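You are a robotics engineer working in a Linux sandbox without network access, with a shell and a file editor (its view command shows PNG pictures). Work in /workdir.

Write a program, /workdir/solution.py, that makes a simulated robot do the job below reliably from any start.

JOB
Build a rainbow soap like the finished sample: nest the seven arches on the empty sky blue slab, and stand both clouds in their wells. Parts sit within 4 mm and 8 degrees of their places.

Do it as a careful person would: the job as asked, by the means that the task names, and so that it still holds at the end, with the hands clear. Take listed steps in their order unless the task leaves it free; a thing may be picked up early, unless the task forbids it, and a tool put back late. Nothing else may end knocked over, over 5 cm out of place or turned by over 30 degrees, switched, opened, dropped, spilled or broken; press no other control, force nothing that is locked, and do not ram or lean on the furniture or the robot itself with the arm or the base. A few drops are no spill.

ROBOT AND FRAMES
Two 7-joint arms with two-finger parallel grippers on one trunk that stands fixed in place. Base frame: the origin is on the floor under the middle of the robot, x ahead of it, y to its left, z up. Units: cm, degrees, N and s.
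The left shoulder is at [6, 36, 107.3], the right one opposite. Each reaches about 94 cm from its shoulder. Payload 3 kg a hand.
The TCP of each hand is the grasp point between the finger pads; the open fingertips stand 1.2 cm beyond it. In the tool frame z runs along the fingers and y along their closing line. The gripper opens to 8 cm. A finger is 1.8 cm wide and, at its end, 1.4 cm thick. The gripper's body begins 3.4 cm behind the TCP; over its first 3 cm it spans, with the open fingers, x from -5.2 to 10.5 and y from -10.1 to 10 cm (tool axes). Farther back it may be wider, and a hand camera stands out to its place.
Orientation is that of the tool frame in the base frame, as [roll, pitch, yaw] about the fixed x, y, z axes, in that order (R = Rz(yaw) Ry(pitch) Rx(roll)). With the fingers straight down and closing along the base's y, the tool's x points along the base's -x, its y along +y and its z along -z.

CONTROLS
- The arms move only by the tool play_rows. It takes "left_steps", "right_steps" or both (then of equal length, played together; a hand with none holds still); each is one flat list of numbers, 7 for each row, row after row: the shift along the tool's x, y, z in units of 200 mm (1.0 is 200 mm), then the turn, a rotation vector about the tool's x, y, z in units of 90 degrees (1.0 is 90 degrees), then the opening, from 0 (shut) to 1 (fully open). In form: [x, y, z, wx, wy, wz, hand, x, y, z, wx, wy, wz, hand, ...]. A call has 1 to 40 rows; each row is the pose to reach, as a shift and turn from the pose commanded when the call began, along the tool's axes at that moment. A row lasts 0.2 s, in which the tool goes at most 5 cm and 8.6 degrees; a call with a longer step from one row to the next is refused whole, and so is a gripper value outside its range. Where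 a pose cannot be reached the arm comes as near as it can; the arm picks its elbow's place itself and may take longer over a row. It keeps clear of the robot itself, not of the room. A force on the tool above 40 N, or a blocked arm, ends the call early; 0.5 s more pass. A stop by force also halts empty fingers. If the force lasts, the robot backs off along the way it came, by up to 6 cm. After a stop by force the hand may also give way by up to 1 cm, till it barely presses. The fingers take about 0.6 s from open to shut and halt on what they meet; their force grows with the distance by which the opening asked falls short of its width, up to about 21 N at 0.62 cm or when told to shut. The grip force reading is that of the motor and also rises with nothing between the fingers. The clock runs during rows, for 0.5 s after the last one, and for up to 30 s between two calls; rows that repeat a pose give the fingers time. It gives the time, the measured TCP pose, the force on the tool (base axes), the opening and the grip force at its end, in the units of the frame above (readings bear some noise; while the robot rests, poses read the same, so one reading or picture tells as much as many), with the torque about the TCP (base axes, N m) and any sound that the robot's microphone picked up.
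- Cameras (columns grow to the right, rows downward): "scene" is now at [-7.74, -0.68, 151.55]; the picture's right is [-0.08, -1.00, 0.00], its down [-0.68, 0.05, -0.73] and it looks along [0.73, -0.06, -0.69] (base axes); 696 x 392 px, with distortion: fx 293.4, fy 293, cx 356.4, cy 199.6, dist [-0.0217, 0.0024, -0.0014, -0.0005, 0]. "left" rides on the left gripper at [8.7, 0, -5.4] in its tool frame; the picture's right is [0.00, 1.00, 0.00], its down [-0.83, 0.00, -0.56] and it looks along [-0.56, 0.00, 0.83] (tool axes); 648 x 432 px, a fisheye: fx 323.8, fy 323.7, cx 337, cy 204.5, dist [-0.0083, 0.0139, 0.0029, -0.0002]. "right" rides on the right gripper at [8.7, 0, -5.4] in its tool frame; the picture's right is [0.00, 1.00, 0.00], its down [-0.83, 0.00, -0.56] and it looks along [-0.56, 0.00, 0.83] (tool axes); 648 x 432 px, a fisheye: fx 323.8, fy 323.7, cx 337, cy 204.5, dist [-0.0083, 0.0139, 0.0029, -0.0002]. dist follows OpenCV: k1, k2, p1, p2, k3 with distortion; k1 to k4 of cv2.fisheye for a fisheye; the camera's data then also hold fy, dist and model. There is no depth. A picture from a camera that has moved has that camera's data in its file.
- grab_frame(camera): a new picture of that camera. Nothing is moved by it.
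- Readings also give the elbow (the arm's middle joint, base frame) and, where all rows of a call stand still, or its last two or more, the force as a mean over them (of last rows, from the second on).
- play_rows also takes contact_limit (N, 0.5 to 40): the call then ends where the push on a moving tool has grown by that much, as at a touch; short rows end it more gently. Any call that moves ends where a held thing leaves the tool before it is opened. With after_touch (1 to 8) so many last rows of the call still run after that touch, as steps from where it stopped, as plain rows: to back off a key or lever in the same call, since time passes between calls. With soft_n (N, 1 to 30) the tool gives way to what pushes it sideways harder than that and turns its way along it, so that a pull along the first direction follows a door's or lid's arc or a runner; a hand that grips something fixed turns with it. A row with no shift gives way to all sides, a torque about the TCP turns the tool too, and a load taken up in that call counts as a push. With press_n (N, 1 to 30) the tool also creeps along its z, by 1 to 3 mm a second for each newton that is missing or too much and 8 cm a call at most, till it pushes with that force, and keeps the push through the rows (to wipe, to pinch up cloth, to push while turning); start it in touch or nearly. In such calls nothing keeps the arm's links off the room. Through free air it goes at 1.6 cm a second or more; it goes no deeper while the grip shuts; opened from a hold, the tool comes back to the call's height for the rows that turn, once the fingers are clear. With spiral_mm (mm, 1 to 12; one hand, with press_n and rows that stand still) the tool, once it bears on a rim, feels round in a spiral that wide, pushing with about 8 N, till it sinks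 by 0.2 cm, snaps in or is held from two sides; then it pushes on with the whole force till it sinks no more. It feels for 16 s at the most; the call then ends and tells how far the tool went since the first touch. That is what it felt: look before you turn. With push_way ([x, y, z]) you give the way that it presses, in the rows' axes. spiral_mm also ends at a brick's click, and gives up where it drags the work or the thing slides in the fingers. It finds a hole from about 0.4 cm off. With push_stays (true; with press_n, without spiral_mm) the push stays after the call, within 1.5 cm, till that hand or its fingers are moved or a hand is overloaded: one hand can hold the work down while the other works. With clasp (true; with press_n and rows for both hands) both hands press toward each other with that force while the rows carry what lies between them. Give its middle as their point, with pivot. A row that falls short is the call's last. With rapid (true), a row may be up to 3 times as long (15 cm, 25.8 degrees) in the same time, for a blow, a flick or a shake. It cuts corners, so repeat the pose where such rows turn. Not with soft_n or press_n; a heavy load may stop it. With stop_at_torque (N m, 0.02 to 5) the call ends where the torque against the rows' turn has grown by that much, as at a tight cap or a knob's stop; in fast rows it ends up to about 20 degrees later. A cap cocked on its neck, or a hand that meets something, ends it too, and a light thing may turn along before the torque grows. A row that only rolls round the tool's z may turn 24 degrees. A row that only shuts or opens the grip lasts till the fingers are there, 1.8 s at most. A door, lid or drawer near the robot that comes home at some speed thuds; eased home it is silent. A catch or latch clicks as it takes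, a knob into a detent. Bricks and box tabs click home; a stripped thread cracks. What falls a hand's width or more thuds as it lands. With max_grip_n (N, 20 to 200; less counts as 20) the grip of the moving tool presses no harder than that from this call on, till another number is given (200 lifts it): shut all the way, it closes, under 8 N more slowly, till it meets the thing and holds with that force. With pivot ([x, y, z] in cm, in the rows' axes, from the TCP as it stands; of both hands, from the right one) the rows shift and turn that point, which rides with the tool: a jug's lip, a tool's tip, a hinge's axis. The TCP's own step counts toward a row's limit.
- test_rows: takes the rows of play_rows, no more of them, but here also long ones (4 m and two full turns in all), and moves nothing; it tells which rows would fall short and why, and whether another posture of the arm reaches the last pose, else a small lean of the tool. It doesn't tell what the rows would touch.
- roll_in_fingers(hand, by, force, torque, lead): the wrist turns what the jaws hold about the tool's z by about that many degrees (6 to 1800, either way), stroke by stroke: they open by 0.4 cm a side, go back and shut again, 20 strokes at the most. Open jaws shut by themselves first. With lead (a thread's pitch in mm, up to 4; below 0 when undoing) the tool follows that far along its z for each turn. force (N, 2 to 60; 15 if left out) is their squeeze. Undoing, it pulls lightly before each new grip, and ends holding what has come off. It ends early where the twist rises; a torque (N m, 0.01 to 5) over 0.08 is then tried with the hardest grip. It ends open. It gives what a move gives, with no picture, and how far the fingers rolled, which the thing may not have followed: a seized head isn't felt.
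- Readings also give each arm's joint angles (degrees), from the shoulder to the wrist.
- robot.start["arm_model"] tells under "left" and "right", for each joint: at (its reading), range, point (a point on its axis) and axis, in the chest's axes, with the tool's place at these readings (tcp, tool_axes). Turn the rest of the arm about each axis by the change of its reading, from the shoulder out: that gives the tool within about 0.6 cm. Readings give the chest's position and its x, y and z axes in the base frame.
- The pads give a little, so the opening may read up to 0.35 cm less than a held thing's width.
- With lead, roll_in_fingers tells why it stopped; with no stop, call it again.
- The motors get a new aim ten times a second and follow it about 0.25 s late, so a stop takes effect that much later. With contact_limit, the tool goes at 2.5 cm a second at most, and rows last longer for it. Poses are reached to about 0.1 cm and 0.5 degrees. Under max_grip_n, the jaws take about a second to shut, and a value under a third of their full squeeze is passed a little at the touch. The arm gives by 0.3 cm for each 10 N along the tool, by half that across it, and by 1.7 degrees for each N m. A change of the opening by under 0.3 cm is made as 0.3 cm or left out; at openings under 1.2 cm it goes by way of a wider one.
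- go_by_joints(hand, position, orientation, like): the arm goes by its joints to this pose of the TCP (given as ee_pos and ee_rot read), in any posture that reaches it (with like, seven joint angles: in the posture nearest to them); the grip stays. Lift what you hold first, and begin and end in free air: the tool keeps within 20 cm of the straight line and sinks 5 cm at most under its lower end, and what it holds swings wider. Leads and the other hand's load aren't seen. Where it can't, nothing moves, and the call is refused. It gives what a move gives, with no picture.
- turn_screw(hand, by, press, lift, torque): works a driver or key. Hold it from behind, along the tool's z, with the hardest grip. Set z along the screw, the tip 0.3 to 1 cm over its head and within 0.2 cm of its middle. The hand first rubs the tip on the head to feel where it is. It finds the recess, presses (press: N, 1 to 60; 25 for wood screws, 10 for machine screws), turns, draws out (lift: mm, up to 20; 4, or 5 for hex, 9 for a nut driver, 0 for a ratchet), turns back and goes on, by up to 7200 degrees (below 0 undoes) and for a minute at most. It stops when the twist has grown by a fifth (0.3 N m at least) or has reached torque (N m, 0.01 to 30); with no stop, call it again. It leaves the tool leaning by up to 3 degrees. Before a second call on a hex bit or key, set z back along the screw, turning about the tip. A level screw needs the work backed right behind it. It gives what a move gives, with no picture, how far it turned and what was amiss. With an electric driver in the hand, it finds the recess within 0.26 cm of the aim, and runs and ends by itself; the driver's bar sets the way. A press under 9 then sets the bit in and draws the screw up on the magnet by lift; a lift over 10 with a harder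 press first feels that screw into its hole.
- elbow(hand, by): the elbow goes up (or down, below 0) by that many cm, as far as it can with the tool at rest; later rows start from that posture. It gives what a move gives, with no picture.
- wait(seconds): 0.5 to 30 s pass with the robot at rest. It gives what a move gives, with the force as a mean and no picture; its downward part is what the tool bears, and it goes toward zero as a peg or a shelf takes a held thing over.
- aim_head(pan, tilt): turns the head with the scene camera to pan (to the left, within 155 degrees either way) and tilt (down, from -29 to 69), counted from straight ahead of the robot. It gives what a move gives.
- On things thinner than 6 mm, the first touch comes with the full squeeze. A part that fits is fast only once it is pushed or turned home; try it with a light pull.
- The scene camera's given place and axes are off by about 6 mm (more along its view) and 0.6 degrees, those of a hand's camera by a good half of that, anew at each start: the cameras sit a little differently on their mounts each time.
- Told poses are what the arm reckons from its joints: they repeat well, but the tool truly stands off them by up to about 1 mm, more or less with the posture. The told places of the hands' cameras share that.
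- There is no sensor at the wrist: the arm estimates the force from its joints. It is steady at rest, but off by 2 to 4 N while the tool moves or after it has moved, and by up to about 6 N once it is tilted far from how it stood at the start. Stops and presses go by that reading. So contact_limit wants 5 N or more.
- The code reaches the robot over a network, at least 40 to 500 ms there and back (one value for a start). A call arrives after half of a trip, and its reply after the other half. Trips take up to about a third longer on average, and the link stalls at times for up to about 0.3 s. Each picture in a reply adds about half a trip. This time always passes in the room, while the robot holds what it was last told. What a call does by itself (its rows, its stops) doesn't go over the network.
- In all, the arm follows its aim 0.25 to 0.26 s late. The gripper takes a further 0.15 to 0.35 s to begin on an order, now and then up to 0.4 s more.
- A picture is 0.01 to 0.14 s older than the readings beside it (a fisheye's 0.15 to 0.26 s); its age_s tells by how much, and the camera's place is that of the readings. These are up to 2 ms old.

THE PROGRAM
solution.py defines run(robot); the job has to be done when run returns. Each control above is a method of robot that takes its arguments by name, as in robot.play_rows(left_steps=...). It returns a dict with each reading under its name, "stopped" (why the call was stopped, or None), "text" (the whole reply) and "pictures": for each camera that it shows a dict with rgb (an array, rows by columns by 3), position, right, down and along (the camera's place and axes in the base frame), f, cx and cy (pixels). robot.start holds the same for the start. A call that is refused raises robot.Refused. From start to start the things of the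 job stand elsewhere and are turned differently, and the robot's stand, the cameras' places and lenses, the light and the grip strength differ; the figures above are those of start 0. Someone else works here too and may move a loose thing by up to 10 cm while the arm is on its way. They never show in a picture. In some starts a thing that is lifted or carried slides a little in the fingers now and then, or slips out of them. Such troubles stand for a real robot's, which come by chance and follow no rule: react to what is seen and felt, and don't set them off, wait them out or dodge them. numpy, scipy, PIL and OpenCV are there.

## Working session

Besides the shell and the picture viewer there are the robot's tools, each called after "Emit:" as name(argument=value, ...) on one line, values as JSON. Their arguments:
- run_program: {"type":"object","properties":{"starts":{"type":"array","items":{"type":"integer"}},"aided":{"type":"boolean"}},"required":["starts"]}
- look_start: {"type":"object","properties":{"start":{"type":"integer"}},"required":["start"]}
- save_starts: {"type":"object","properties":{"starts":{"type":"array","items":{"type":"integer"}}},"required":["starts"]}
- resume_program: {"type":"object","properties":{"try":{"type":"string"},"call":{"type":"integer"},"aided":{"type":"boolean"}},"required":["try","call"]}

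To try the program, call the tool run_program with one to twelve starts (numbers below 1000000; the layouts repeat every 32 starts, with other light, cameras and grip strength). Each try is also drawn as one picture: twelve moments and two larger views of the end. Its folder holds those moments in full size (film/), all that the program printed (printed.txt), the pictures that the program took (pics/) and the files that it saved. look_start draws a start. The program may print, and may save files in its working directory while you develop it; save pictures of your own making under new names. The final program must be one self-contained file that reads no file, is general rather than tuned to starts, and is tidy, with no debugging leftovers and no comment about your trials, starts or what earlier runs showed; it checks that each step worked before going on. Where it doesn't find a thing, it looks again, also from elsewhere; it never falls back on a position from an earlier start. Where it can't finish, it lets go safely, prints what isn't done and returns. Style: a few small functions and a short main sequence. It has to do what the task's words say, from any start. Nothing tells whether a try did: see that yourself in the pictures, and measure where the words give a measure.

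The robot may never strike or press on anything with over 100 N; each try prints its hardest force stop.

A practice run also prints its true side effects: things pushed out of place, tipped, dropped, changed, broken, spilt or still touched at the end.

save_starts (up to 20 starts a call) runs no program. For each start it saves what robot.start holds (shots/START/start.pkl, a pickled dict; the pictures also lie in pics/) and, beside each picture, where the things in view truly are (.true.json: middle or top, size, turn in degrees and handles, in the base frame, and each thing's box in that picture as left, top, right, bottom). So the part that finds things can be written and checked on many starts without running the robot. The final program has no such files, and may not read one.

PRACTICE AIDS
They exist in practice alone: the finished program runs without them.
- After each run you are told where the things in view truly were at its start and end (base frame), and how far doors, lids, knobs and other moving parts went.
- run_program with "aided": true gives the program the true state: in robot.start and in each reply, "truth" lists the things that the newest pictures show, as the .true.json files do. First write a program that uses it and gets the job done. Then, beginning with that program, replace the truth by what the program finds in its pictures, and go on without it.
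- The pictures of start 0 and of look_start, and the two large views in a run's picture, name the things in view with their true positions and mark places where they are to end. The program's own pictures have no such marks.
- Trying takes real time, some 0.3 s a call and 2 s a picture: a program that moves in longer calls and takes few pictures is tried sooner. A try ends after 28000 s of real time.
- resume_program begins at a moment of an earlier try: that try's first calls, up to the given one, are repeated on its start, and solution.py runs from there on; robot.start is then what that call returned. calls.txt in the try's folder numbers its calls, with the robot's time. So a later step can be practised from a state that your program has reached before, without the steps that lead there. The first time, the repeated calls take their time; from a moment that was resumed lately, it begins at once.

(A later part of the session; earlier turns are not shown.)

View /workdir/v/a.png

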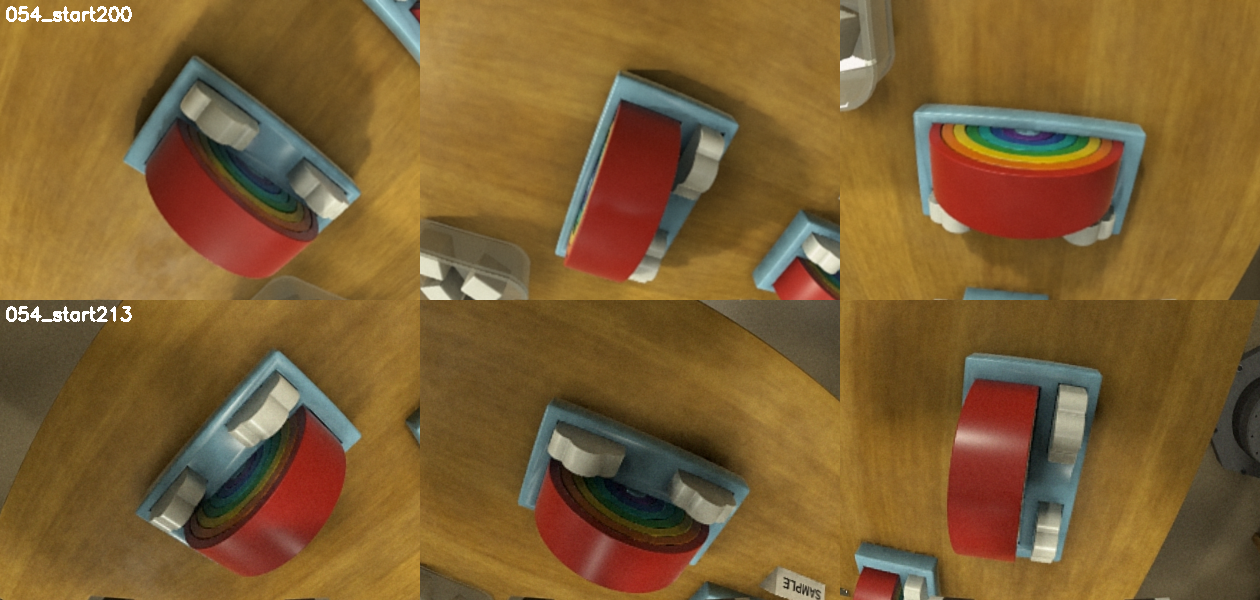

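Emit:
run_program(starts=[256,257,258,259,260,261,263,265,266,267,268])

```text
start 256: the program ran to its end; ended at 721 s after 292 calls; force stops 0; side effects: none; picture: runs/055_start256/film.png
truly, at the start (base frame, cm): sky blue soap slab middle [79.5, -0.8, 77.1], turned -93.0 degrees; purple soap arch middle [75.7, -13.8, 76.7], turned 26.0 degrees; blue soap arch middle [70.8, 7.3, 77.0], turned 107.0 degrees; teal soap arch middle [69.4, -22.1, 77.4], turned -88.0 degrees; green soap arch middle [64.7, 6.3, 77.7], turned -86.0 degrees; yellow soap arch middle [62.9, -23.7, 78.0], turned 67.0 degrees; orange soap arch middle [63.7, -7.5, 78.4], turned -92.0 degrees; red soap arch middle [66.2, 20.5, 78.7], turned -111.0 degrees; soap cloud middle [72.0, -5.2, 77.3], turned 177.0 degrees; soap cloud middle [80.4, -17.8, 77.3], turned 88.0 degrees; sample sign middle [72.9, 17.7, 77.1], turned -92.0 degrees; finished rainbow soap middle [80.2, 15.4, 79.4], turned -86.0 degrees; pouring jug middle [97.5, 32.0, 83.2], turned -155.0 degrees; spoon middle [95.5, 18.0, 76.9], turned 12.0 degrees
truly, at the end (base frame, cm): sky blue soap slab middle [76.5, -0.8, 77.1], turned -105.0 degrees; purple soap arch middle [77.7, -1.2, 78.1], turned 75.0 degrees; blue soap arch middle [77.7, -1.2, 78.4], turned 75.0 degrees; teal soap arch middle [77.7, -1.2, 78.8], turned -105.0 degrees; green soap arch middle [77.7, -1.3, 79.1], turned -105.0 degrees; yellow soap arch middle [77.7, -1.3, 79.4], turned 75.0 degrees; orange soap arch middle [77.7, -1.4, 79.8], turned -105.0 degrees; red soap arch middle [77.6, -1.2, 80.3], turned -106.0 degrees; soap cloud middle [75.4, 3.3, 78.7], turned -105.0 degrees; soap cloud middle [73.6, -3.9,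 78.7], turned 76.0 degrees
Trouble: the blue arch slipped out of the fingers.
Trouble: the left hand was stopped on its way.

start 257: the program ran to its end; ended at 518 s after 254 calls; force stops 0; side effects: none; picture: runs/055_start257/film.png
truly, at the start (base frame, cm): sky blue soap slab middle [79.2, -2.7, 77.1], turned -90.0 degrees; purple soap arch middle [71.2, -5.6, 76.7], turned -164.0 degrees; blue soap arch middle [72.9, 9.4, 77.0], turned 96.0 degrees; teal soap arch middle [76.1, -13.9, 77.4], turned -85.0 degrees; green soap arch middle [63.1, 8.6, 77.7], turned -96.0 degrees; yellow soap arch middle [63.7, -18.3, 78.0], turned -134.0 degrees; orange soap arch middle [64.0, -5.0, 78.4], turned 114.0 degrees; red soap arch middle [67.7, 21.3, 78.7], turned -89.0 degrees; soap cloud middle [63.5, 22.2, 77.3], turned -93.0 degrees; soap cloud middle [72.1, 3.7, 77.3], turned 135.0 degrees; sample sign middle [73.2, 19.6, 77.1], turned -88.0 degrees; finished rainbow soap middle [80.2, 20.2, 79.4], turned -90.0 degrees
truly, at the end (base frame, cm): sky blue soap slab middle [72.3, -6.6, 77.1], turned -91.0 degrees; purple soap arch middle [73.6, -6.6, 78.1], turned 89.0 degrees; blue soap arch middle [73.6, -6.6, 78.4], turned 89.0 degrees; teal soap arch middle [73.6, -6.6, 78.8], turned -91.0 degrees; green soap arch middle [73.6, -6.6, 79.1], turned -91.0 degrees; yellow soap arch middle [73.6, -6.6, 79.4], turned -91.0 degrees; orange soap arch middle [73.6, -6.6, 79.8], turned 89.0 degrees; red soap arch middle [73.5, -6.6, 80.1], turned -91.0 degrees; soap cloud middle [70.1, -10.2, 78.7], turned 90.0 degrees; soap cloud middle [70.3, -2.8, 78.7], turned 88.0 degrees
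Trouble: the slab is not where it was.

start 258: the program ran to its end; ended at 454 s after 219 calls; force stops 0; side effects: none; picture: runs/055_start258/film.png
truly, at the start (base frame, cm): sky blue soap slab middle [79.3, -10.3, 77.1], turned -78.0 degrees; purple soap arch middle [81.2, -26.3, 76.7], turned 68.0 degrees; blue soap arch middle [71.9, 1.4, 77.0], turned -86.0 degrees; teal soap arch middle [72.9, -26.8, 77.4], turned 159.0 degrees; green soap arch middle [64.3, -0.3, 77.7], turned -90.0 degrees; yellow soap arch middle [65.1, -28.7, 78.0], turned -111.0 degrees; orange soap arch middle [63.6, -13.9, 78.4], turned 104.0 degrees; red soap arch middle [65.4, 12.8, 78.7], turned -121.0 degrees; soap cloud middle [59.7, -3.1, 77.3], turned 73.0 degrees; soap cloud middle [71.0, -18.3, 77.3], turned -58.0 degrees; sample sign middle [73.0, 11.5, 77.1], turned -90.0 degrees; finished rainbow soap middle [79.2, 9.5, 79.4], turned -90.0 degrees; soap base cube middle [88.9, -21.0, 77.8], turned 5.0 degrees
truly, at the end (base frame, cm): sky blue soap slab middle [77.6, -10.9, 77.1], turned -78.0 degrees; purple soap arch middle [78.8, -10.7, 78.1], turned 102.0 degrees; blue soap arch middle [78.8, -10.7, 78.4], turned -78.0 degrees; teal soap arch middle [78.8, -10.7, 78.8], turned 102.0 degrees; green soap arch middle [78.7, -10.7, 79.1], turned 102.0 degrees; yellow soap arch middle [78.7, -10.7, 79.4], turned -78.0 degrees; orange soap arch middle [78.7, -10.7, 79.8], turned 102.0 degrees; red soap arch middle [78.7, -10.7, 80.1], turned -78.0 degrees; soap cloud middle [74.7, -7.8, 78.7], turned -78.0 degrees; soap cloud middle [76.3, -15.0, 78.7], turned -78.0 degrees
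Trouble: the teal arch slipped out of the fingers.

start 259: the program ran to its end; ended at 423 s after 190 calls; force stops 0; side effects: none; picture: runs/055_start259/film.png
truly, at the start (base frame, cm): sky blue soap slab middle [78.5, -14.5, 77.1], turned -90.0 degrees; purple soap arch middle [81.7, -25.2, 76.7], turned -170.0 degrees; blue soap arch middle [66.5, 3.4, 77.0], turned -20.0 degrees; teal soap arch middle [80.5, -33.0, 77.4], turned 109.0 degrees; green soap arch middle [62.4, -9.5, 77.7], turned -78.0 degrees; yellow soap arch middle [70.8, -33.8, 78.0], turned -121.0 degrees; orange soap arch middle [65.6, -21.0, 78.4], turned -114.0 degrees; red soap arch middle [63.8, 14.7, 78.7], turned 92.0 degrees; soap cloud middle [72.0, -0.8, 77.3], turned 72.0 degrees; soap cloud middle [69.9, -7.0, 77.3], turned -19.0 degrees; sample sign middle [72.2, 7.6, 77.1], turned -90.0 degrees; finished rainbow soap middle [79.8, 6.1, 79.4], turned -84.0 degrees; soap base cube middle [88.9, -26.0, 77.8], turned 5.0 degrees
truly, at the end (base frame, cm): sky blue soap slab middle [77.0, -14.8, 77.1], turned -89.0 degrees; purple soap arch middle [78.2, -14.8, 78.1], turned 91.0 degrees; blue soap arch middle [78.3, -14.8, 78.4], turned -89.0 degrees; teal soap arch middle [78.3, -14.8, 78.8], turned 91.0 degrees; green soap arch middle [78.3, -14.8, 79.1], turned -89.0 degrees; yellow soap arch middle [78.2, -14.8, 79.4], turned -89.0 degrees; orange soap arch middle [78.3, -14.8, 79.8], turned -89.0 degrees; red soap arch middle [78.2, -14.8, 80.1], turned 91.0 degrees; soap cloud middle [74.8, -11.1, 78.7], turned 91.0 degrees; soap cloud middle [75.0, -18.5, 78.7], turned -88.0 degrees

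start 260: the program ran to its end; ended at 658 s after 262 calls; force stops 0; side effects: none; picture: runs/055_start260/film.png
truly, at the start (base frame, cm): sky blue soap slab middle [74.6, 4.7, 77.1], turned -88.0 degrees; purple soap arch middle [72.6, -16.5, 76.7], turned -20.0 degrees; blue soap arch middle [66.2, 1.2, 77.0], turned 66.0 degrees; teal soap arch middle [66.5, -18.4, 77.4], turned -91.0 degrees; green soap arch middle [67.2, 11.6, 77.7], turned -84.0 degrees; yellow soap arch middle [58.8, -19.0, 78.0], turned 99.0 degrees; orange soap arch middle [58.8, -3.1, 78.4], turned -107.0 degrees; red soap arch middle [59.4, 23.6, 78.7], turned -80.0 degrees; soap cloud middle [73.4, -7.9, 77.3], turned 123.0 degrees; soap cloud middle [62.2, -11.4, 77.3], turned -21.0 degrees; sample sign middle [66.1, 21.0, 77.1], turned -111.0 degrees; finished rainbow soap middle [75.2, 21.6, 79.4], turned -90.0 degrees; pouring jug middle [92.5, 37.0, 83.2], turned -155.0 degrees; spoon middle [90.5, 23.0, 76.9], turned 12.0 degrees; soap base cube middle [83.9, -11.0, 77.8], turned 5.0 degrees
truly, at the end (base frame, cm): sky blue soap slab middle [73.0, 4.4, 77.1], turned -88.0 degrees; purple soap arch middle [74.2, 4.5, 78.1], turned 92.0 degrees; blue soap arch middle [74.2, 4.5, 78.4], turned 92.0 degrees; teal soap arch middle [74.2, 4.5, 78.8], turned -88.0 degrees; green soap arch middle [74.2, 4.5, 79.1], turned -88.0 degrees; yellow soap arch middle [74.2, 4.5, 79.4], turned 92.0 degrees; orange soap arch middle [74.3, 4.5, 79.8], turned -88.0 degrees; red soap arch middle [74.2, 4.5, 80.1], turned -88.0 degrees; soap cloud middle [70.7, 8.0, 78.7], turned 91.0 degrees; soap cloud middle [71.0, 0.7, 78.7], turned -88.0 degrees; sample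 sign middle [66.1, 21.0, 77.1], turned -111.0 degrees
Trouble: the teal arch is not where it was.
Trouble: the cloud slipped out of the fingers.

start 261: the program ran to its end; ended at 580 s after 246 calls; force stops 0; side effects: none; picture: runs/055_start261/film.png
truly, at the start (base frame, cm): sky blue soap slab middle [79.2, -8.5, 77.1], turned -85.0 degrees; purple soap arch middle [81.1, -20.6, 76.7], turned -106.0 degrees; blue soap arch middle [72.2, 3.3, 77.0], turned -111.0 degrees; teal soap arch middle [72.5, -25.4, 77.4], turned 127.0 degrees; green soap arch middle [63.4, 3.7, 77.7], turned -94.0 degrees; yellow soap arch middle [65.0, -26.5, 78.0], turned -98.0 degrees; orange soap arch middle [64.5, -14.6, 78.4], turned 84.0 degrees; red soap arch middle [62.5, 15.8, 78.7], turned -93.0 degrees; soap cloud middle [72.3, -18.6, 77.3], turned -14.0 degrees; soap cloud middle [65.8, -3.5, 77.3], turned 61.0 degrees; sample sign middle [69.3, 13.4, 77.1], turned -92.0 degrees; finished rainbow soap middle [80.3, 10.5, 79.4], turned -92.0 degrees; soap base cube middle [88.9, -21.0, 77.8], turned 5.0 degrees
truly, at the end (base frame, cm): sky blue soap slab middle [77.8, -8.7, 77.1], turned -86.0 degrees; blue soap arch middle [79.0, -8.6, 78.4], turned -86.0 degrees; teal soap arch middle [79.0, -8.7, 78.8], turned 94.0 degrees; green soap arch middle [79.0, -8.7, 79.1], turned -86.0 degrees; yellow soap arch middle [79.0, -8.6, 79.4], turned -86.0 degrees; orange soap arch middle [79.0, -8.6, 79.8], turned 94.0 degrees; red soap arch middle [79.0, -8.6, 80.1], turned -86.0 degrees; soap cloud middle [75.9, -12.6, 78.7], turned -86.0 degrees; soap cloud middle [75.5, -5.2, 78.7], turned 94.0 degrees
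Trouble: the blue arch is not where it was.
Trouble: the cloud slipped out of the fingers.

start 263: the program ran to its end; ended at 512 s after 248 calls; force stops 0; side effects: none; picture: runs/055_start263/film.png
truly, at the start (base frame, cm): sky blue soap slab middle [83.5, -14.5, 77.1], turned -96.0 degrees; purple soap arch middle [75.6, -19.7, 76.7], turned 59.0 degrees; blue soap arch middle [75.9, -2.4, 77.0], turned -88.0 degrees; teal soap arch middle [79.3, -29.6, 77.4], turned 83.0 degrees; green soap arch middle [69.2, -5.6, 77.7], turned -102.0 degrees; yellow soap arch middle [70.4, -33.0, 78.0], turned -134.0 degrees; orange soap arch middle [67.3, -16.4, 78.4], turned -87.0 degrees; red soap arch middle [74.6, 21.1, 78.7], turned 145.0 degrees; soap cloud middle [70.4, 12.3, 77.3], turned 174.0 degrees; soap cloud middle [84.9, -33.4, 77.3], turned -129.0 degrees; sample sign middle [73.4, 6.2, 77.1], turned -91.0 degrees; finished rainbow soap middle [85.2, 6.2, 79.4], turned -90.0 degrees; soap base cube middle [93.9, -26.0, 77.8], turned 5.0 degrees; soap base cube middle [95.0, -21.1, 77.8], turned -28.0 degrees
truly, at the end (base frame, cm): sky blue soap slab middle [77.0, -12.5, 77.1], turned -97.0 degrees; purple soap arch middle [78.3, -12.7, 78.1], turned -97.0 degrees; blue soap arch middle [78.3, -12.7, 78.4], turned -97.0 degrees; teal soap arch middle [78.3, -12.7, 78.8], turned 83.0 degrees; green soap arch middle [78.3, -12.7, 79.1], turned -97.0 degrees; yellow soap arch middle [78.3, -12.7, 79.4], turned -98.0 degrees; orange soap arch middle [78.3, -12.7, 79.8], turned -97.0 degrees; red soap arch middle [78.3, -12.7, 80.1], turned -98.0 degrees; soap cloud middle [75.4, -8.6, 78.7], turned 82.0 degrees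; soap cloud middle [74.5, -15.9, 78.7], turned -97.0 degrees
Trouble: the slab is not where it was.

start 265: the program ran to its end; ended at 568 s after 229 calls; force stops 0; side effects: none; picture: runs/055_start265/film.png
truly, at the start (base frame, cm): sky blue soap slab middle [74.1, -9.6, 77.1], turned -146.0 degrees; purple soap arch middle [65.3, -16.4, 76.7], turned 28.0 degrees; blue soap arch middle [77.3, 3.1, 77.0], turned -30.0 degrees; teal soap arch middle [59.9, -22.5, 77.4], turned -70.0 degrees; green soap arch middle [77.5, 14.6, 77.7], turned -37.0 degrees; yellow soap arch middle [49.7, -11.3, 78.0], turned -126.0 degrees; orange soap arch middle [59.4, -3.3, 78.4], turned -117.0 degrees; red soap arch middle [94.4, 22.1, 78.7], turned -22.0 degrees; soap cloud middle [68.6, 2.7, 77.3], turned -156.0 degrees; soap cloud middle [64.3, -6.7, 77.3], turned -144.0 degrees; soap base cube middle [72.8, -24.6, 77.8], turned -40.0 degrees; soap base cube middle [76.1, -27.0, 77.8], turned -12.0 degrees; soap base cube middle [77.0, -22.0, 77.8], turned -73.0 degrees; soap cube tub middle [78.9, -26.5, 78.2], turned -42.0 degrees; soap base cube middle [80.5, -27.0, 77.8], turned -33.0 degrees; soap base cube middle [80.8, -32.2, 77.8], turned -59.0 degrees
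truly, at the end (base frame, cm): sky blue soap slab middle [73.2, -8.8, 77.1], turned -145.0 degrees; purple soap arch middle [73.9, -9.9, 78.1], turned 35.0 degrees; blue soap arch middle [73.8, -9.8, 78.4], turned 35.0 degrees; teal soap arch middle [73.9, -9.9, 78.8], turned -145.0 degrees; green soap arch middle [73.9, -9.8, 79.1], turned 35.0 degrees; yellow soap arch middle [73.9, -9.8, 79.4], turned -145.0 degrees; orange soap arch middle [73.9, -9.8, 79.8], turned -145.0 degrees; red soap arch middle [73.9, -9.8, 80.1], turned 35.0 degrees; soap cloud middle [68.9, -9.2, 78.7], turned -145.0 degrees; soap cloud middle [74.9, -4.9, 78.7], turned -145.0 degrees
Trouble: the blue arch slipped out of the fingers.

start 266: the program ran to its end; ended at 383 s after 179 calls; force stops 0; side effects: none; picture: runs/055_start266/film.png
truly, at the start (base frame, cm): sky blue soap slab middle [73.9, -10.5, 77.1], turned -101.0 degrees; purple soap arch middle [65.5, -13.1, 76.7], turned 7.0 degrees; blue soap arch middle [66.1, 2.2, 77.0], turned -95.0 degrees; teal soap arch middle [65.9, -26.1, 77.4], turned -158.0 degrees; green soap arch middle [58.8, 1.7, 77.7], turned -85.0 degrees; yellow soap arch middle [58.6, -28.2, 78.0], turned -79.0 degrees; orange soap arch middle [57.4, -11.1, 78.4], turned -55.0 degrees; red soap arch middle [57.8, 14.7, 78.7], turned -92.0 degrees; soap cloud middle [72.8, 22.5, 77.3], turned 35.0 degrees; soap cloud middle [74.1, -21.3, 77.3], turned -16.0 degrees; sample sign middle [64.3, 15.2, 77.1], turned -111.0 degrees; finished rainbow soap middle [74.2, 9.5, 79.4], turned -90.0 degrees; soap base cube middle [83.9, -21.0, 77.8], turned 5.0 degrees; soap base cube middle [85.0, -16.1, 77.8], turned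 -28.0 degrees; soap base cube middle [87.9, -20.3, 77.8], turned 33.0 degrees; soap cube tub middle [89.5, -18.0, 78.2], turned 3.0 degrees
truly, at the end (base frame, cm): sky blue soap slab middle [72.5, -10.5, 77.1], turned -100.0 degrees; purple soap arch middle [73.7, -10.8, 78.1], turned 80.0 degrees; blue soap arch middle [73.7, -10.8, 78.4], turned -100.0 degrees; teal soap arch middle [73.7, -10.8, 78.8], turned -100.0 degrees; green soap arch middle [73.7, -10.7, 79.1], turned -100.0 degrees; yellow soap arch middle [73.7, -10.7, 79.4], turned -100.0 degrees; orange soap arch middle [73.7, -10.7, 79.8], turned -100.0 degrees; red soap arch middle [73.7, -10.7, 80.1], turned -100.0 degrees; soap cloud middle [71.1, -6.5, 78.7], turned 80.0 degrees; soap cloud middle [69.7, -13.7, 78.7], turned -100.0 degrees

start 267: the program ran to its end; ended at 977 s after 367 calls; force stops 0; side effects: none; picture: runs/055_start267/film.png
truly, at the start (base frame, cm): sky blue soap slab middle [75.3, -2.1, 77.1], turned -88.0 degrees; purple soap arch middle [76.3, -13.3, 76.7], turned -9.0 degrees; blue soap arch middle [65.1, 13.9, 77.0], turned -104.0 degrees; teal soap arch middle [66.0, -18.8, 77.4], turned -88.0 degrees; green soap arch middle [57.7, 4.3, 77.7], turned -83.0 degrees; yellow soap arch middle [57.9, -10.7, 78.0], turned 169.0 degrees; orange soap arch middle [62.5, -3.7, 78.4], turned -11.0 degrees; red soap arch middle [59.3, 25.2, 78.7], turned -68.0 degrees; soap cloud middle [63.2, 5.6, 77.3], turned -109.0 degrees; soap cloud middle [58.9, 15.8, 77.3], turned 95.0 degrees; sample sign middle [68.0, 21.5, 77.1], turned -90.0 degrees; finished rainbow soap middle [75.0, 15.4, 79.4], turned -88.0 degrees; soap base cube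 middle [83.9, -11.0, 77.8], turned 5.0 degrees; pouring jug middle [92.5, 37.0, 83.2], turned -155.0 degrees; soap base cube middle [87.9, -10.3, 77.8], turned 33.0 degrees; soap base cube middle [85.0, -6.1, 77.8], turned -28.0 degrees
truly, at the end (base frame, cm): sky blue soap slab middle [74.0, -2.3, 77.1], turned -87.0 degrees; purple soap arch middle [75.2, -2.3, 78.1], turned 93.0 degrees; blue soap arch middle [75.2, -2.3, 78.4], turned -87.0 degrees; teal soap arch middle [75.2, -2.3, 78.8], turned -87.0 degrees; green soap arch middle [75.2, -2.2, 79.1], turned -88.0 degrees; yellow soap arch middle [75.2, -2.3, 79.4], turned -87.0 degrees; orange soap arch middle [75.2, -2.3, 79.8], turned 93.0 degrees; red soap arch middle [75.2, -2.3, 80.1], turned -87.0 degrees; soap cloud middle [72.0, -6.1, 78.7], turned -87.0 degrees; soap cloud middle [71.7, 1.2, 78.7], turned -88.0 degrees; sample sign middle [68.9, 21.7, 77.1], turned -72.0 degrees
Trouble: the blue arch slipped out of the fingers.
Trouble: the red arch slipped out of the fingers.
Trouble: the cloud slipped out of the fingers.
Trouble: the cloud slipped out of the fingers.

start 268: the program ran to its end; ended at 398 s after 179 calls; force stops 0; side effects: none; picture: runs/055_start268/film.png
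truly, at the start (base frame, cm): sky blue soap slab middle [73.2, -7.4, 77.1], turned -83.0 degrees; purple soap arch middle [74.4, -20.4, 76.7], turned -102.0 degrees; blue soap arch middle [62.9, 1.1, 77.0], turned -152.0 degrees; teal soap arch middle [70.1, -29.0, 77.4], turned -103.0 degrees; green soap arch middle [56.3, -2.8, 77.7], turned 94.0 degrees; yellow soap arch middle [58.3, -26.6, 78.0], turned -97.0 degrees; orange soap arch middle [58.4, -15.3, 78.4], turned -50.0 degrees; red soap arch middle [60.0, 11.2, 78.7], turned -51.0 degrees; soap cloud middle [64.9, -6.5, 77.3], turned -89.0 degrees; soap cloud middle [67.1, -19.6, 77.3], turned -13.0 degrees; sample sign middle [68.0, 11.5, 77.1], turned -90.0 degrees; finished rainbow soap middle [74.2, 9.5, 79.4], turned -90.0 degrees; soap base cube middle [83.9, -21.0, 77.8], turned 5.0 degrees; soap base cube middle [85.0, -16.1, 77.8], turned -28.0 degrees; pouring jug middle [92.5, 27.0, 83.2], turned -155.0 degrees; soap base cube middle [87.9, -20.3, 77.8], turned 33.0 degrees
truly, at the end (base frame, cm): sky blue soap slab middle [72.3, -7.7, 77.1], turned -81.0 degrees; purple soap arch middle [73.5, -7.6, 78.1], turned -82.0 degrees; blue soap arch middle [73.5, -7.6, 78.4], turned -82.0 degrees; teal soap arch middle [73.5, -7.6, 78.8], turned -82.0 degrees; green soap arch middle [73.5, -7.6, 79.1], turned 98.0 degrees; yellow soap arch middle [73.5, -7.5, 79.4], turned -82.0 degrees; orange soap arch middle [73.5, -7.5, 79.8], turned -82.0 degrees; red soap arch middle [73.5, -7.6, 80.1], turned -81.0 degrees; soap cloud middle [69.6, -4.4, 78.7], turned -82.0 degrees; soap cloud middle [70.7, -11.7, 78.7], turned -82.0 degrees
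```

```bash
cd /workdir && md5sum solution.py solution_final2.py && ls | head -100 && cat chk.py && cat endpics.py
```

```text
b29a4fe3b61f09e7d4abfdb4cba7fb86  solution.py
b29a4fe3b61f09e7d4abfdb4cba7fb86  solution_final2.py
ba.py
cam.py
chk.py
dbg2.py
dbg3.py
dbg_sim.py
dev.py
devarm.py
ed.py
endpics.py
ev_dusk.py
ev_locate.py
ev_search.py
ev_seat.pkl
ev_seat.py
ev_seek.py
ev_slab.py
exp_cloud.py
exp_drag.py
exp_drop.py
exp_drop2.py
exp_elbow.py
exp_hull.py
exp_lay.py
exp_pull.py
exp_resume.py
exp_slip.py
exp_stop.py
exp_touch.py
exp_tumble.py
m2.py
maps.py
mk.sh
mkdrop.sh
mkdrop2.sh
mkfinal.sh
mklay.sh
mkresume.sh
mktumble.sh
mont.py
mp.py
o1.txt
o2.txt
off28.py
offpic.py
pics
plan_test.py
pv.py
rb.py
reach.py
runs
shots
simplan.py
solution.py
solution_fallback1.py
solution_final1.py
solution_final2.py
src
src_v1
src_v2
src_v3
src_v4
st.py
start0
sv.py
t.py
t2.py
t3.py
t4.py
t5.py
tab.py
tail.py
tail_survey.py
truth.py
tumble_solution.bak
v
import numpy as np,sys
Z=[78.1,78.4,78.8,79.1,79.4,79.8,80.1]
def chk(n,slab,arches,clouds):
    c,a=np.array(slab[:2]),np.radians(slab[2]); R=np.array([[np.cos(a),-np.sin(a)],[np.sin(a),np.cos(a)]])
    loc=lambda p:R.T@(np.array(p[:2])-c); turn=lambda p:abs((p[2]-slab[2]+90)%180-90)
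    d=[np.linalg.norm(loc(p)-(0,1.19)) for p in arches]+[np.linalg.norm(loc(p)-(3.7*np.sign(loc(p)[0]),-2.17)) for p in clouds]
    print(n,'worst %.1f mm, %d deg'%(10*max(d),max(map(turn,arches+clouds))),'both wells',loc(clouds[0])[0]*loc(clouds[1])[0]<0)
if __name__=='__main__':
    chk(220,(75.7,2.0,-85),[(76.9,2.1,95),(76.9,2.2,-85)],[(73.2,5.5,-85),(73.9,-1.8,-84)])
    chk(223,(74.0,8.2,-174),[(74.2,7.0,6),(74.1,7.0,6),(74.2,7.1,6)],[(70.2,9.9,-174),(77.5,10.7,-174)])
    chk(198,(66.3,-8.4,91),[(65.1,-8.4,91),(65.1,-8.5,-89)],[(68.4,-12.0,91),(68.4,-4.7,-89)])
    chk(200,(73.4,-12.1,177),[(73.3,-13.2,-3),(73.4,-13.3,177)],[(69.8,-9.8,178),(77.2,-10.2,177)])
    chk(205,(78.4,-9.2,-89),[(79.6,-9.2,-88),(79.7,-9.2,-89),(79.7,-9.1,-89)],[(76.2,-5.5,91),(76.4,-12.9,91)])
    chk(212,(76.3,0.4,-82),[(77.6,.6,98),(77.5,.6,98)],[(73.7,3.8,97),(74.7,-3.6,-82)])
    chk(213,(75.0,-1.9,-88),[(76.2,-1.8,92),(76.2,-1.9,92)],[(72.7,1.7,92),(72.9,-5.6,92)])
    chk(216,(75.1,1.5,-98),[(76.3,1.3,82)],[(73.6,5.4,82),(72.4,-1.8,82)])
    chk(217,(80.1,-16.8,-86),[(81.4,-16.7,-86),(81.3,-16.7,94),(81.4,-16.8,-86)],[(77.8,-13.3,94),(78.3,-20.7,94)])
    chk(222,(77.1,6.8,-92),[(78.3,6.8,87),(78.3,6.9,-93),(78.2,6.8,-92)],[(75.1,10.6,87),(74.8,3.3,88)])
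import sys,glob,cv2,numpy as np
rows=[]
for run in sys.argv[1:]:
    fs=sorted(glob.glob(f'/workdir/runs/{run}/pics/*.png'),key=lambda f:int(f.split('/')[-1].split('_')[0]))[-3:]
    ims=[cv2.imread(f)[0:300,120:540] for f in fs]
    cv2.putText(ims[0],run,(5,20),0,.6,(255,255,255),2); rows.append(np.hstack(ims))
cv2.imwrite('/workdir/v/a.png',np.vstack(rows))
```

```bash
cd /workdir && ls runs | tail -25 && ls runs/055_start256 runs/055_start256/film && cat runs/055_start256/printed.txt && echo ---- && cat runs/055_start267/printed.txt && python3 endpics.py 055_start256 055_start261 055_start267
```

```text
052_start153
052_start156
052_start159
053_start141
054_start198
054_start200
054_start205
054_start212
054_start213
054_start216
054_start217
054_start220
054_start222
054_start223
055_start256
055_start257
055_start258
055_start259
055_start260
055_start261
055_start263
055_start265
055_start266
055_start267
055_start268
runs/055_start256:
calls.txt
film
film.png
pics
printed.txt
solution.py

runs/055_start256/film:
00_0s.png
01_57s.png
02_91s.png
03_119s.png
04_143s.png
05_200s.png
06_239s.png
07_334s.png
08_399s.png
09_501s.png
10_588s.png
11_721s.png
Trouble: the blue arch slipped out of the fingers.
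Trouble: the left hand was stopped on its way.
----
Trouble: the blue arch slipped out of the fingers.
Trouble: the red arch slipped out of the fingers.
Trouble: the cloud slipped out of the fingers.
Trouble: the cloud slipped out of the fingers.
```

View /workdir/v/a.png

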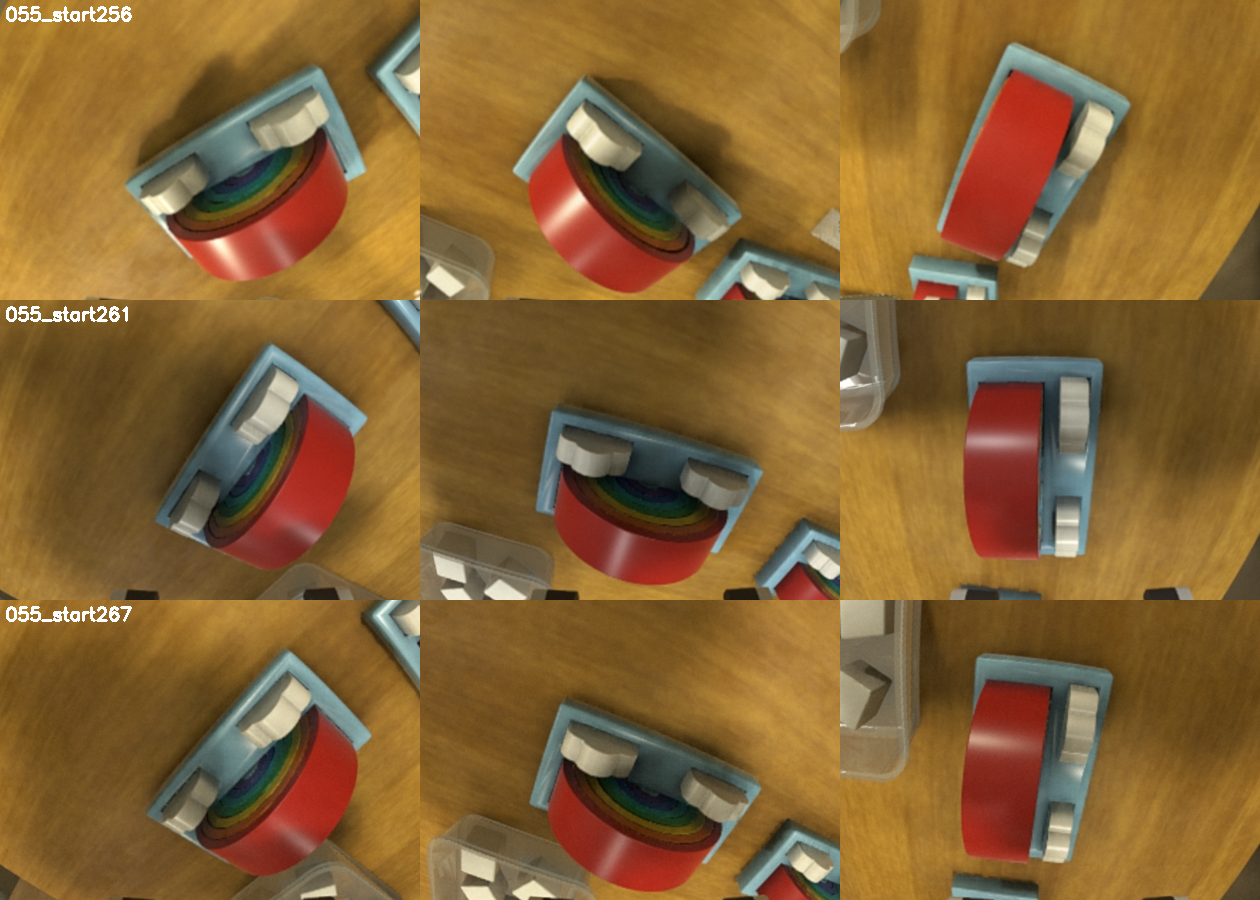

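```bash
cd /workdir && tail -40 runs/055_start256/calls.txt | cut -c1-220; ls runs/055_start256/pics | tail -30; grep -n "def \|^class " solution.py
```

```text
253 641.2 s grab_frame
254 644.6 s play_rows
255 644.8 s grab_frame
256 647.6 s play_rows
257 649.5 s play_rows
258 652.4 s play_rows
259 652.6 s grab_frame
260 656.0 s play_rows
261 656.2 s grab_frame
262 658.2 s play_rows
263 663.2 s play_rows
264 665.2 s play_rows
265 666.7 s play_rows
266 668.6 s play_rows
267 668.8 s grab_frame
268 671.8 s play_rows
269 674.9 s play_rows
270 675.1 s grab_frame
271 678.4 s play_rows
272 678.6 s grab_frame
273 681.4 s play_rows
274 683.5 s play_rows
275 686.5 s play_rows
276 686.7 s grab_frame
277 690.0 s play_rows
278 690.2 s grab_frame
279 692.2 s play_rows
280 696.9 s play_rows
281 699.0 s play_rows
282 700.5 s play_rows
283 702.4 s play_rows
284 702.6 s grab_frame
285 705.7 s play_rows
286 705.9 s grab_frame
287 709.3 s play_rows
288 709.5 s grab_frame
289 712.9 s play_rows
290 713.1 s grab_frame
291 719.9 s play_rows
292 720.8 s play_rows
280_right.json
280_right.png
286_right.json
286_right.png
289_right.json
289_right.png
291_right.json
291_right.png
295_right.json
295_right.png
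298_right.json
298_right.png
304_right.json
304_right.png
307_right.json
307_right.png
309_right.json
309_right.png
313_right.json
313_right.png
315_right.json
315_right.png
322_right.json
322_right.png
324_right.json
324_right.png
326_right.json
326_right.png
328_right.json
328_right.png
52:def frame(shift=(0, 0, 0), turn=(0, 0, 0)):
60:def apply(pose, points):
64:def offset(start, end):
70:def nudged(pose, step, axes=np.eye(3)):
77:def raised(pose, height):
81:def landing(pose):
86:def pointing_down(position, yaw, lean=0):
91:def direction(start, end):
97:def best_of(results):
107:class Shape:
114:    def __init__(self, distance, points, edges=np.zeros((0, 5, 3))):
119:    def joined(self, other, pose):
126:def between(start, end, spacing=0.35):
131:def arc(x, z, radius, start, end):
136:def prism(profile, depth):
144:    def distance(points):
162:def dark_border(start, end, inward, normal, spacing=0.35):
168:def box_distance(points, boxes):
174:def block(length, depth, height):
178:def arch_shape(radius):
182:def cloud_shape():
189:def slab_shape():
205:def soap_shape(*parts):
216:def hand_shape(opening, with_camera=True):
228:def pads_shape(opening):
241:class Thing:
242:    def __init__(self, name, colour, shape, pose=None):
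246:    def upright(self):
249:    def lose(self):
252:    def at(self, pose):
255:    def points(self):
258:    def middle(self):
261:    def gap(self, others):
267:    def covers(self, spot):
271:    def hides(self, points, eye, margin):
289:class Part(Thing):
292:    def __init__(self, colour, hole):
313:    def rolled(self, roll):
320:    def by_faces(self, lean):
324:    def by_ends(self, lean, leg=0):
334:    def by_flanks(self, roll, side):
340:    def by_height(self, side):
345:    def sits(self, slab):
351:    def way_in(self, shoulder):
358:        def pose(x, y, z, tilted):
378:class View:
381:    def __init__(self, arm, picture):
386:    def camera(self):
389:    def project(self, points, camera=None):
396:    def shows(self, pixels, margin=4):
401:    def masked(self, pixels):
405:    def read(self, pixels):
409:    def sees(self, points, others=()):
416:    def has_colour(self, colour, pixels):
424:class Outline:
427:    def __init__(self, view, thing, others, reach):
443:    def search(self, thing, edges):
469:    def misfit(self, pose, camera=None):
475:def solve(misfit, prior, freedom):
488:def fit(thing, views, others=(), freedom=LEVEL, reaches=WIDE, axes=np.eye(3)):
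499:def find_pads(views):
510:def calibrate(views, slab=None, others=()):
518:        def misfit(step):
529:def balance_white(view):
537:def colour_map(view, colour, height, ignored=()):
548:def find_level(views):
550:    def agreement(height):
558:def seeds(thing, views, others, level):
569:def match(thing, spot, views, others, freedom, stance=np.eye(4), count=2):
579:def colour_share(thing, views, others=()):
592:class Trouble(Exception):
596:class Arm:
597:    def __init__(self, robot, side):
609:    def read(self, reply):
616:    def look(self):
619:    def heading(self, pose):
624:    def slack(self, pose):
631:    def line(self, start, end, step):
642:    def play(self, poses, **options):
656:    def move(self, *waypoints, step=3, **options):
661:    def settle(self):
669:    def ease(self, *waypoints, step=0.5):
674:    def grip(self, opening):
678:    def let_go(self):
691:class Bench:
692:    def __init__(self, robot):
700:    def things(self):
703:    def others(self, *these):
706:    def loose(self, *these):
709:    def missing(self):
712:    def placed(self):
715:    def mark(self, part, placed):
719:    def set_table(self, height):
725:    def free_arms(self, spot):
729:    def room_at(self, points):
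734:    def above(self, arm, tool):
741:    def park(self, arm):
746:    def travel(self, arm, goal):
755:    def look_around(self, arm, middle):
768:def survey(bench):
791:def get_bearings(bench, views):
800:def forget_moved(bench, views, things):
808:def convincing(thing):
813:def search(bench, thing, views):
834:def match_fallen(bench, part, spot, views):
836:    def on_table(pose):
839:    def best(base, freedom):
849:def leads(bench, part, views):
861:def seek(bench, part, views):
878:def inspect_slab(bench):
894:def refine(bench, things, views):
902:def map_clutter(bench, views):
904:    def cover(cells):
907:    def trimmed(cells, size):
920:def locate(bench, thing, view, least=GOOD):
934:def check_neighbours(bench, view, *these):
936:    def within(distance):
956:def hand_at(tool, opening):
960:def risk(bench, arm, tool, opening, others, margin=0.6, clearance=0.1):
974:def safest_facing(bench, arm, poses, grasp, opening, others, margin=0.6):
981:def seating(part, slab, arm):
987:def holds(bench, start, grips, others):
996:def routes(bench, part, beginnings, goal=None):
1007:def routes_to_seat(bench, part, start):
1011:def room_round(bench, part, pose, others):
1018:def free_spots(bench, part, avoid=()):
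1031:def choose(part, ways):
1036:def shifts(bench, part, avoid):
1051:def hands_at_seat(bench, part, slab, others, margin=0.6):
1060:def within_reach(bench, slab, margin):
1069:def plan_pull(bench):
1084:def plan_drag(bench, part, avoid):
1086:    def room(way):
1094:def hooks(slab, way):
1102:def presses(part):
1112:def safest_stroke(bench, thing, way, strokes, others):
1124:def approach(bench, arm, thing, grasp):
1138:def take(bench, part, route):
1153:def check_load(bench, arm, view):
1164:def seat(bench, arm, facing):
1168:    def tool(pose):
1171:    def look():
1191:def seen_in_seat(bench, part, views):
1202:def review(bench):
1219:def set_down(bench, arm, goal):
1230:def put_aside(bench):
1241:def shift(bench, part, avoid=()):
1250:def shift_neighbour(bench, part, hands, avoid=()):
1257:def slide(bench, thing, way, strokes):
1277:def make_way(bench, part, avoid=()):
1286:def pull_slab(bench, pull, swept, hands):
1297:def bring_within_reach(bench):
1306:def free_seat(bench, part):
1319:def add(bench, part):
1334:def uncover(bench, part):
1342:def clear_slab(bench):
1344:    def on_slab(part):
1360:def build(bench):
1374:def leave(bench):
1390:def run(robot):
```

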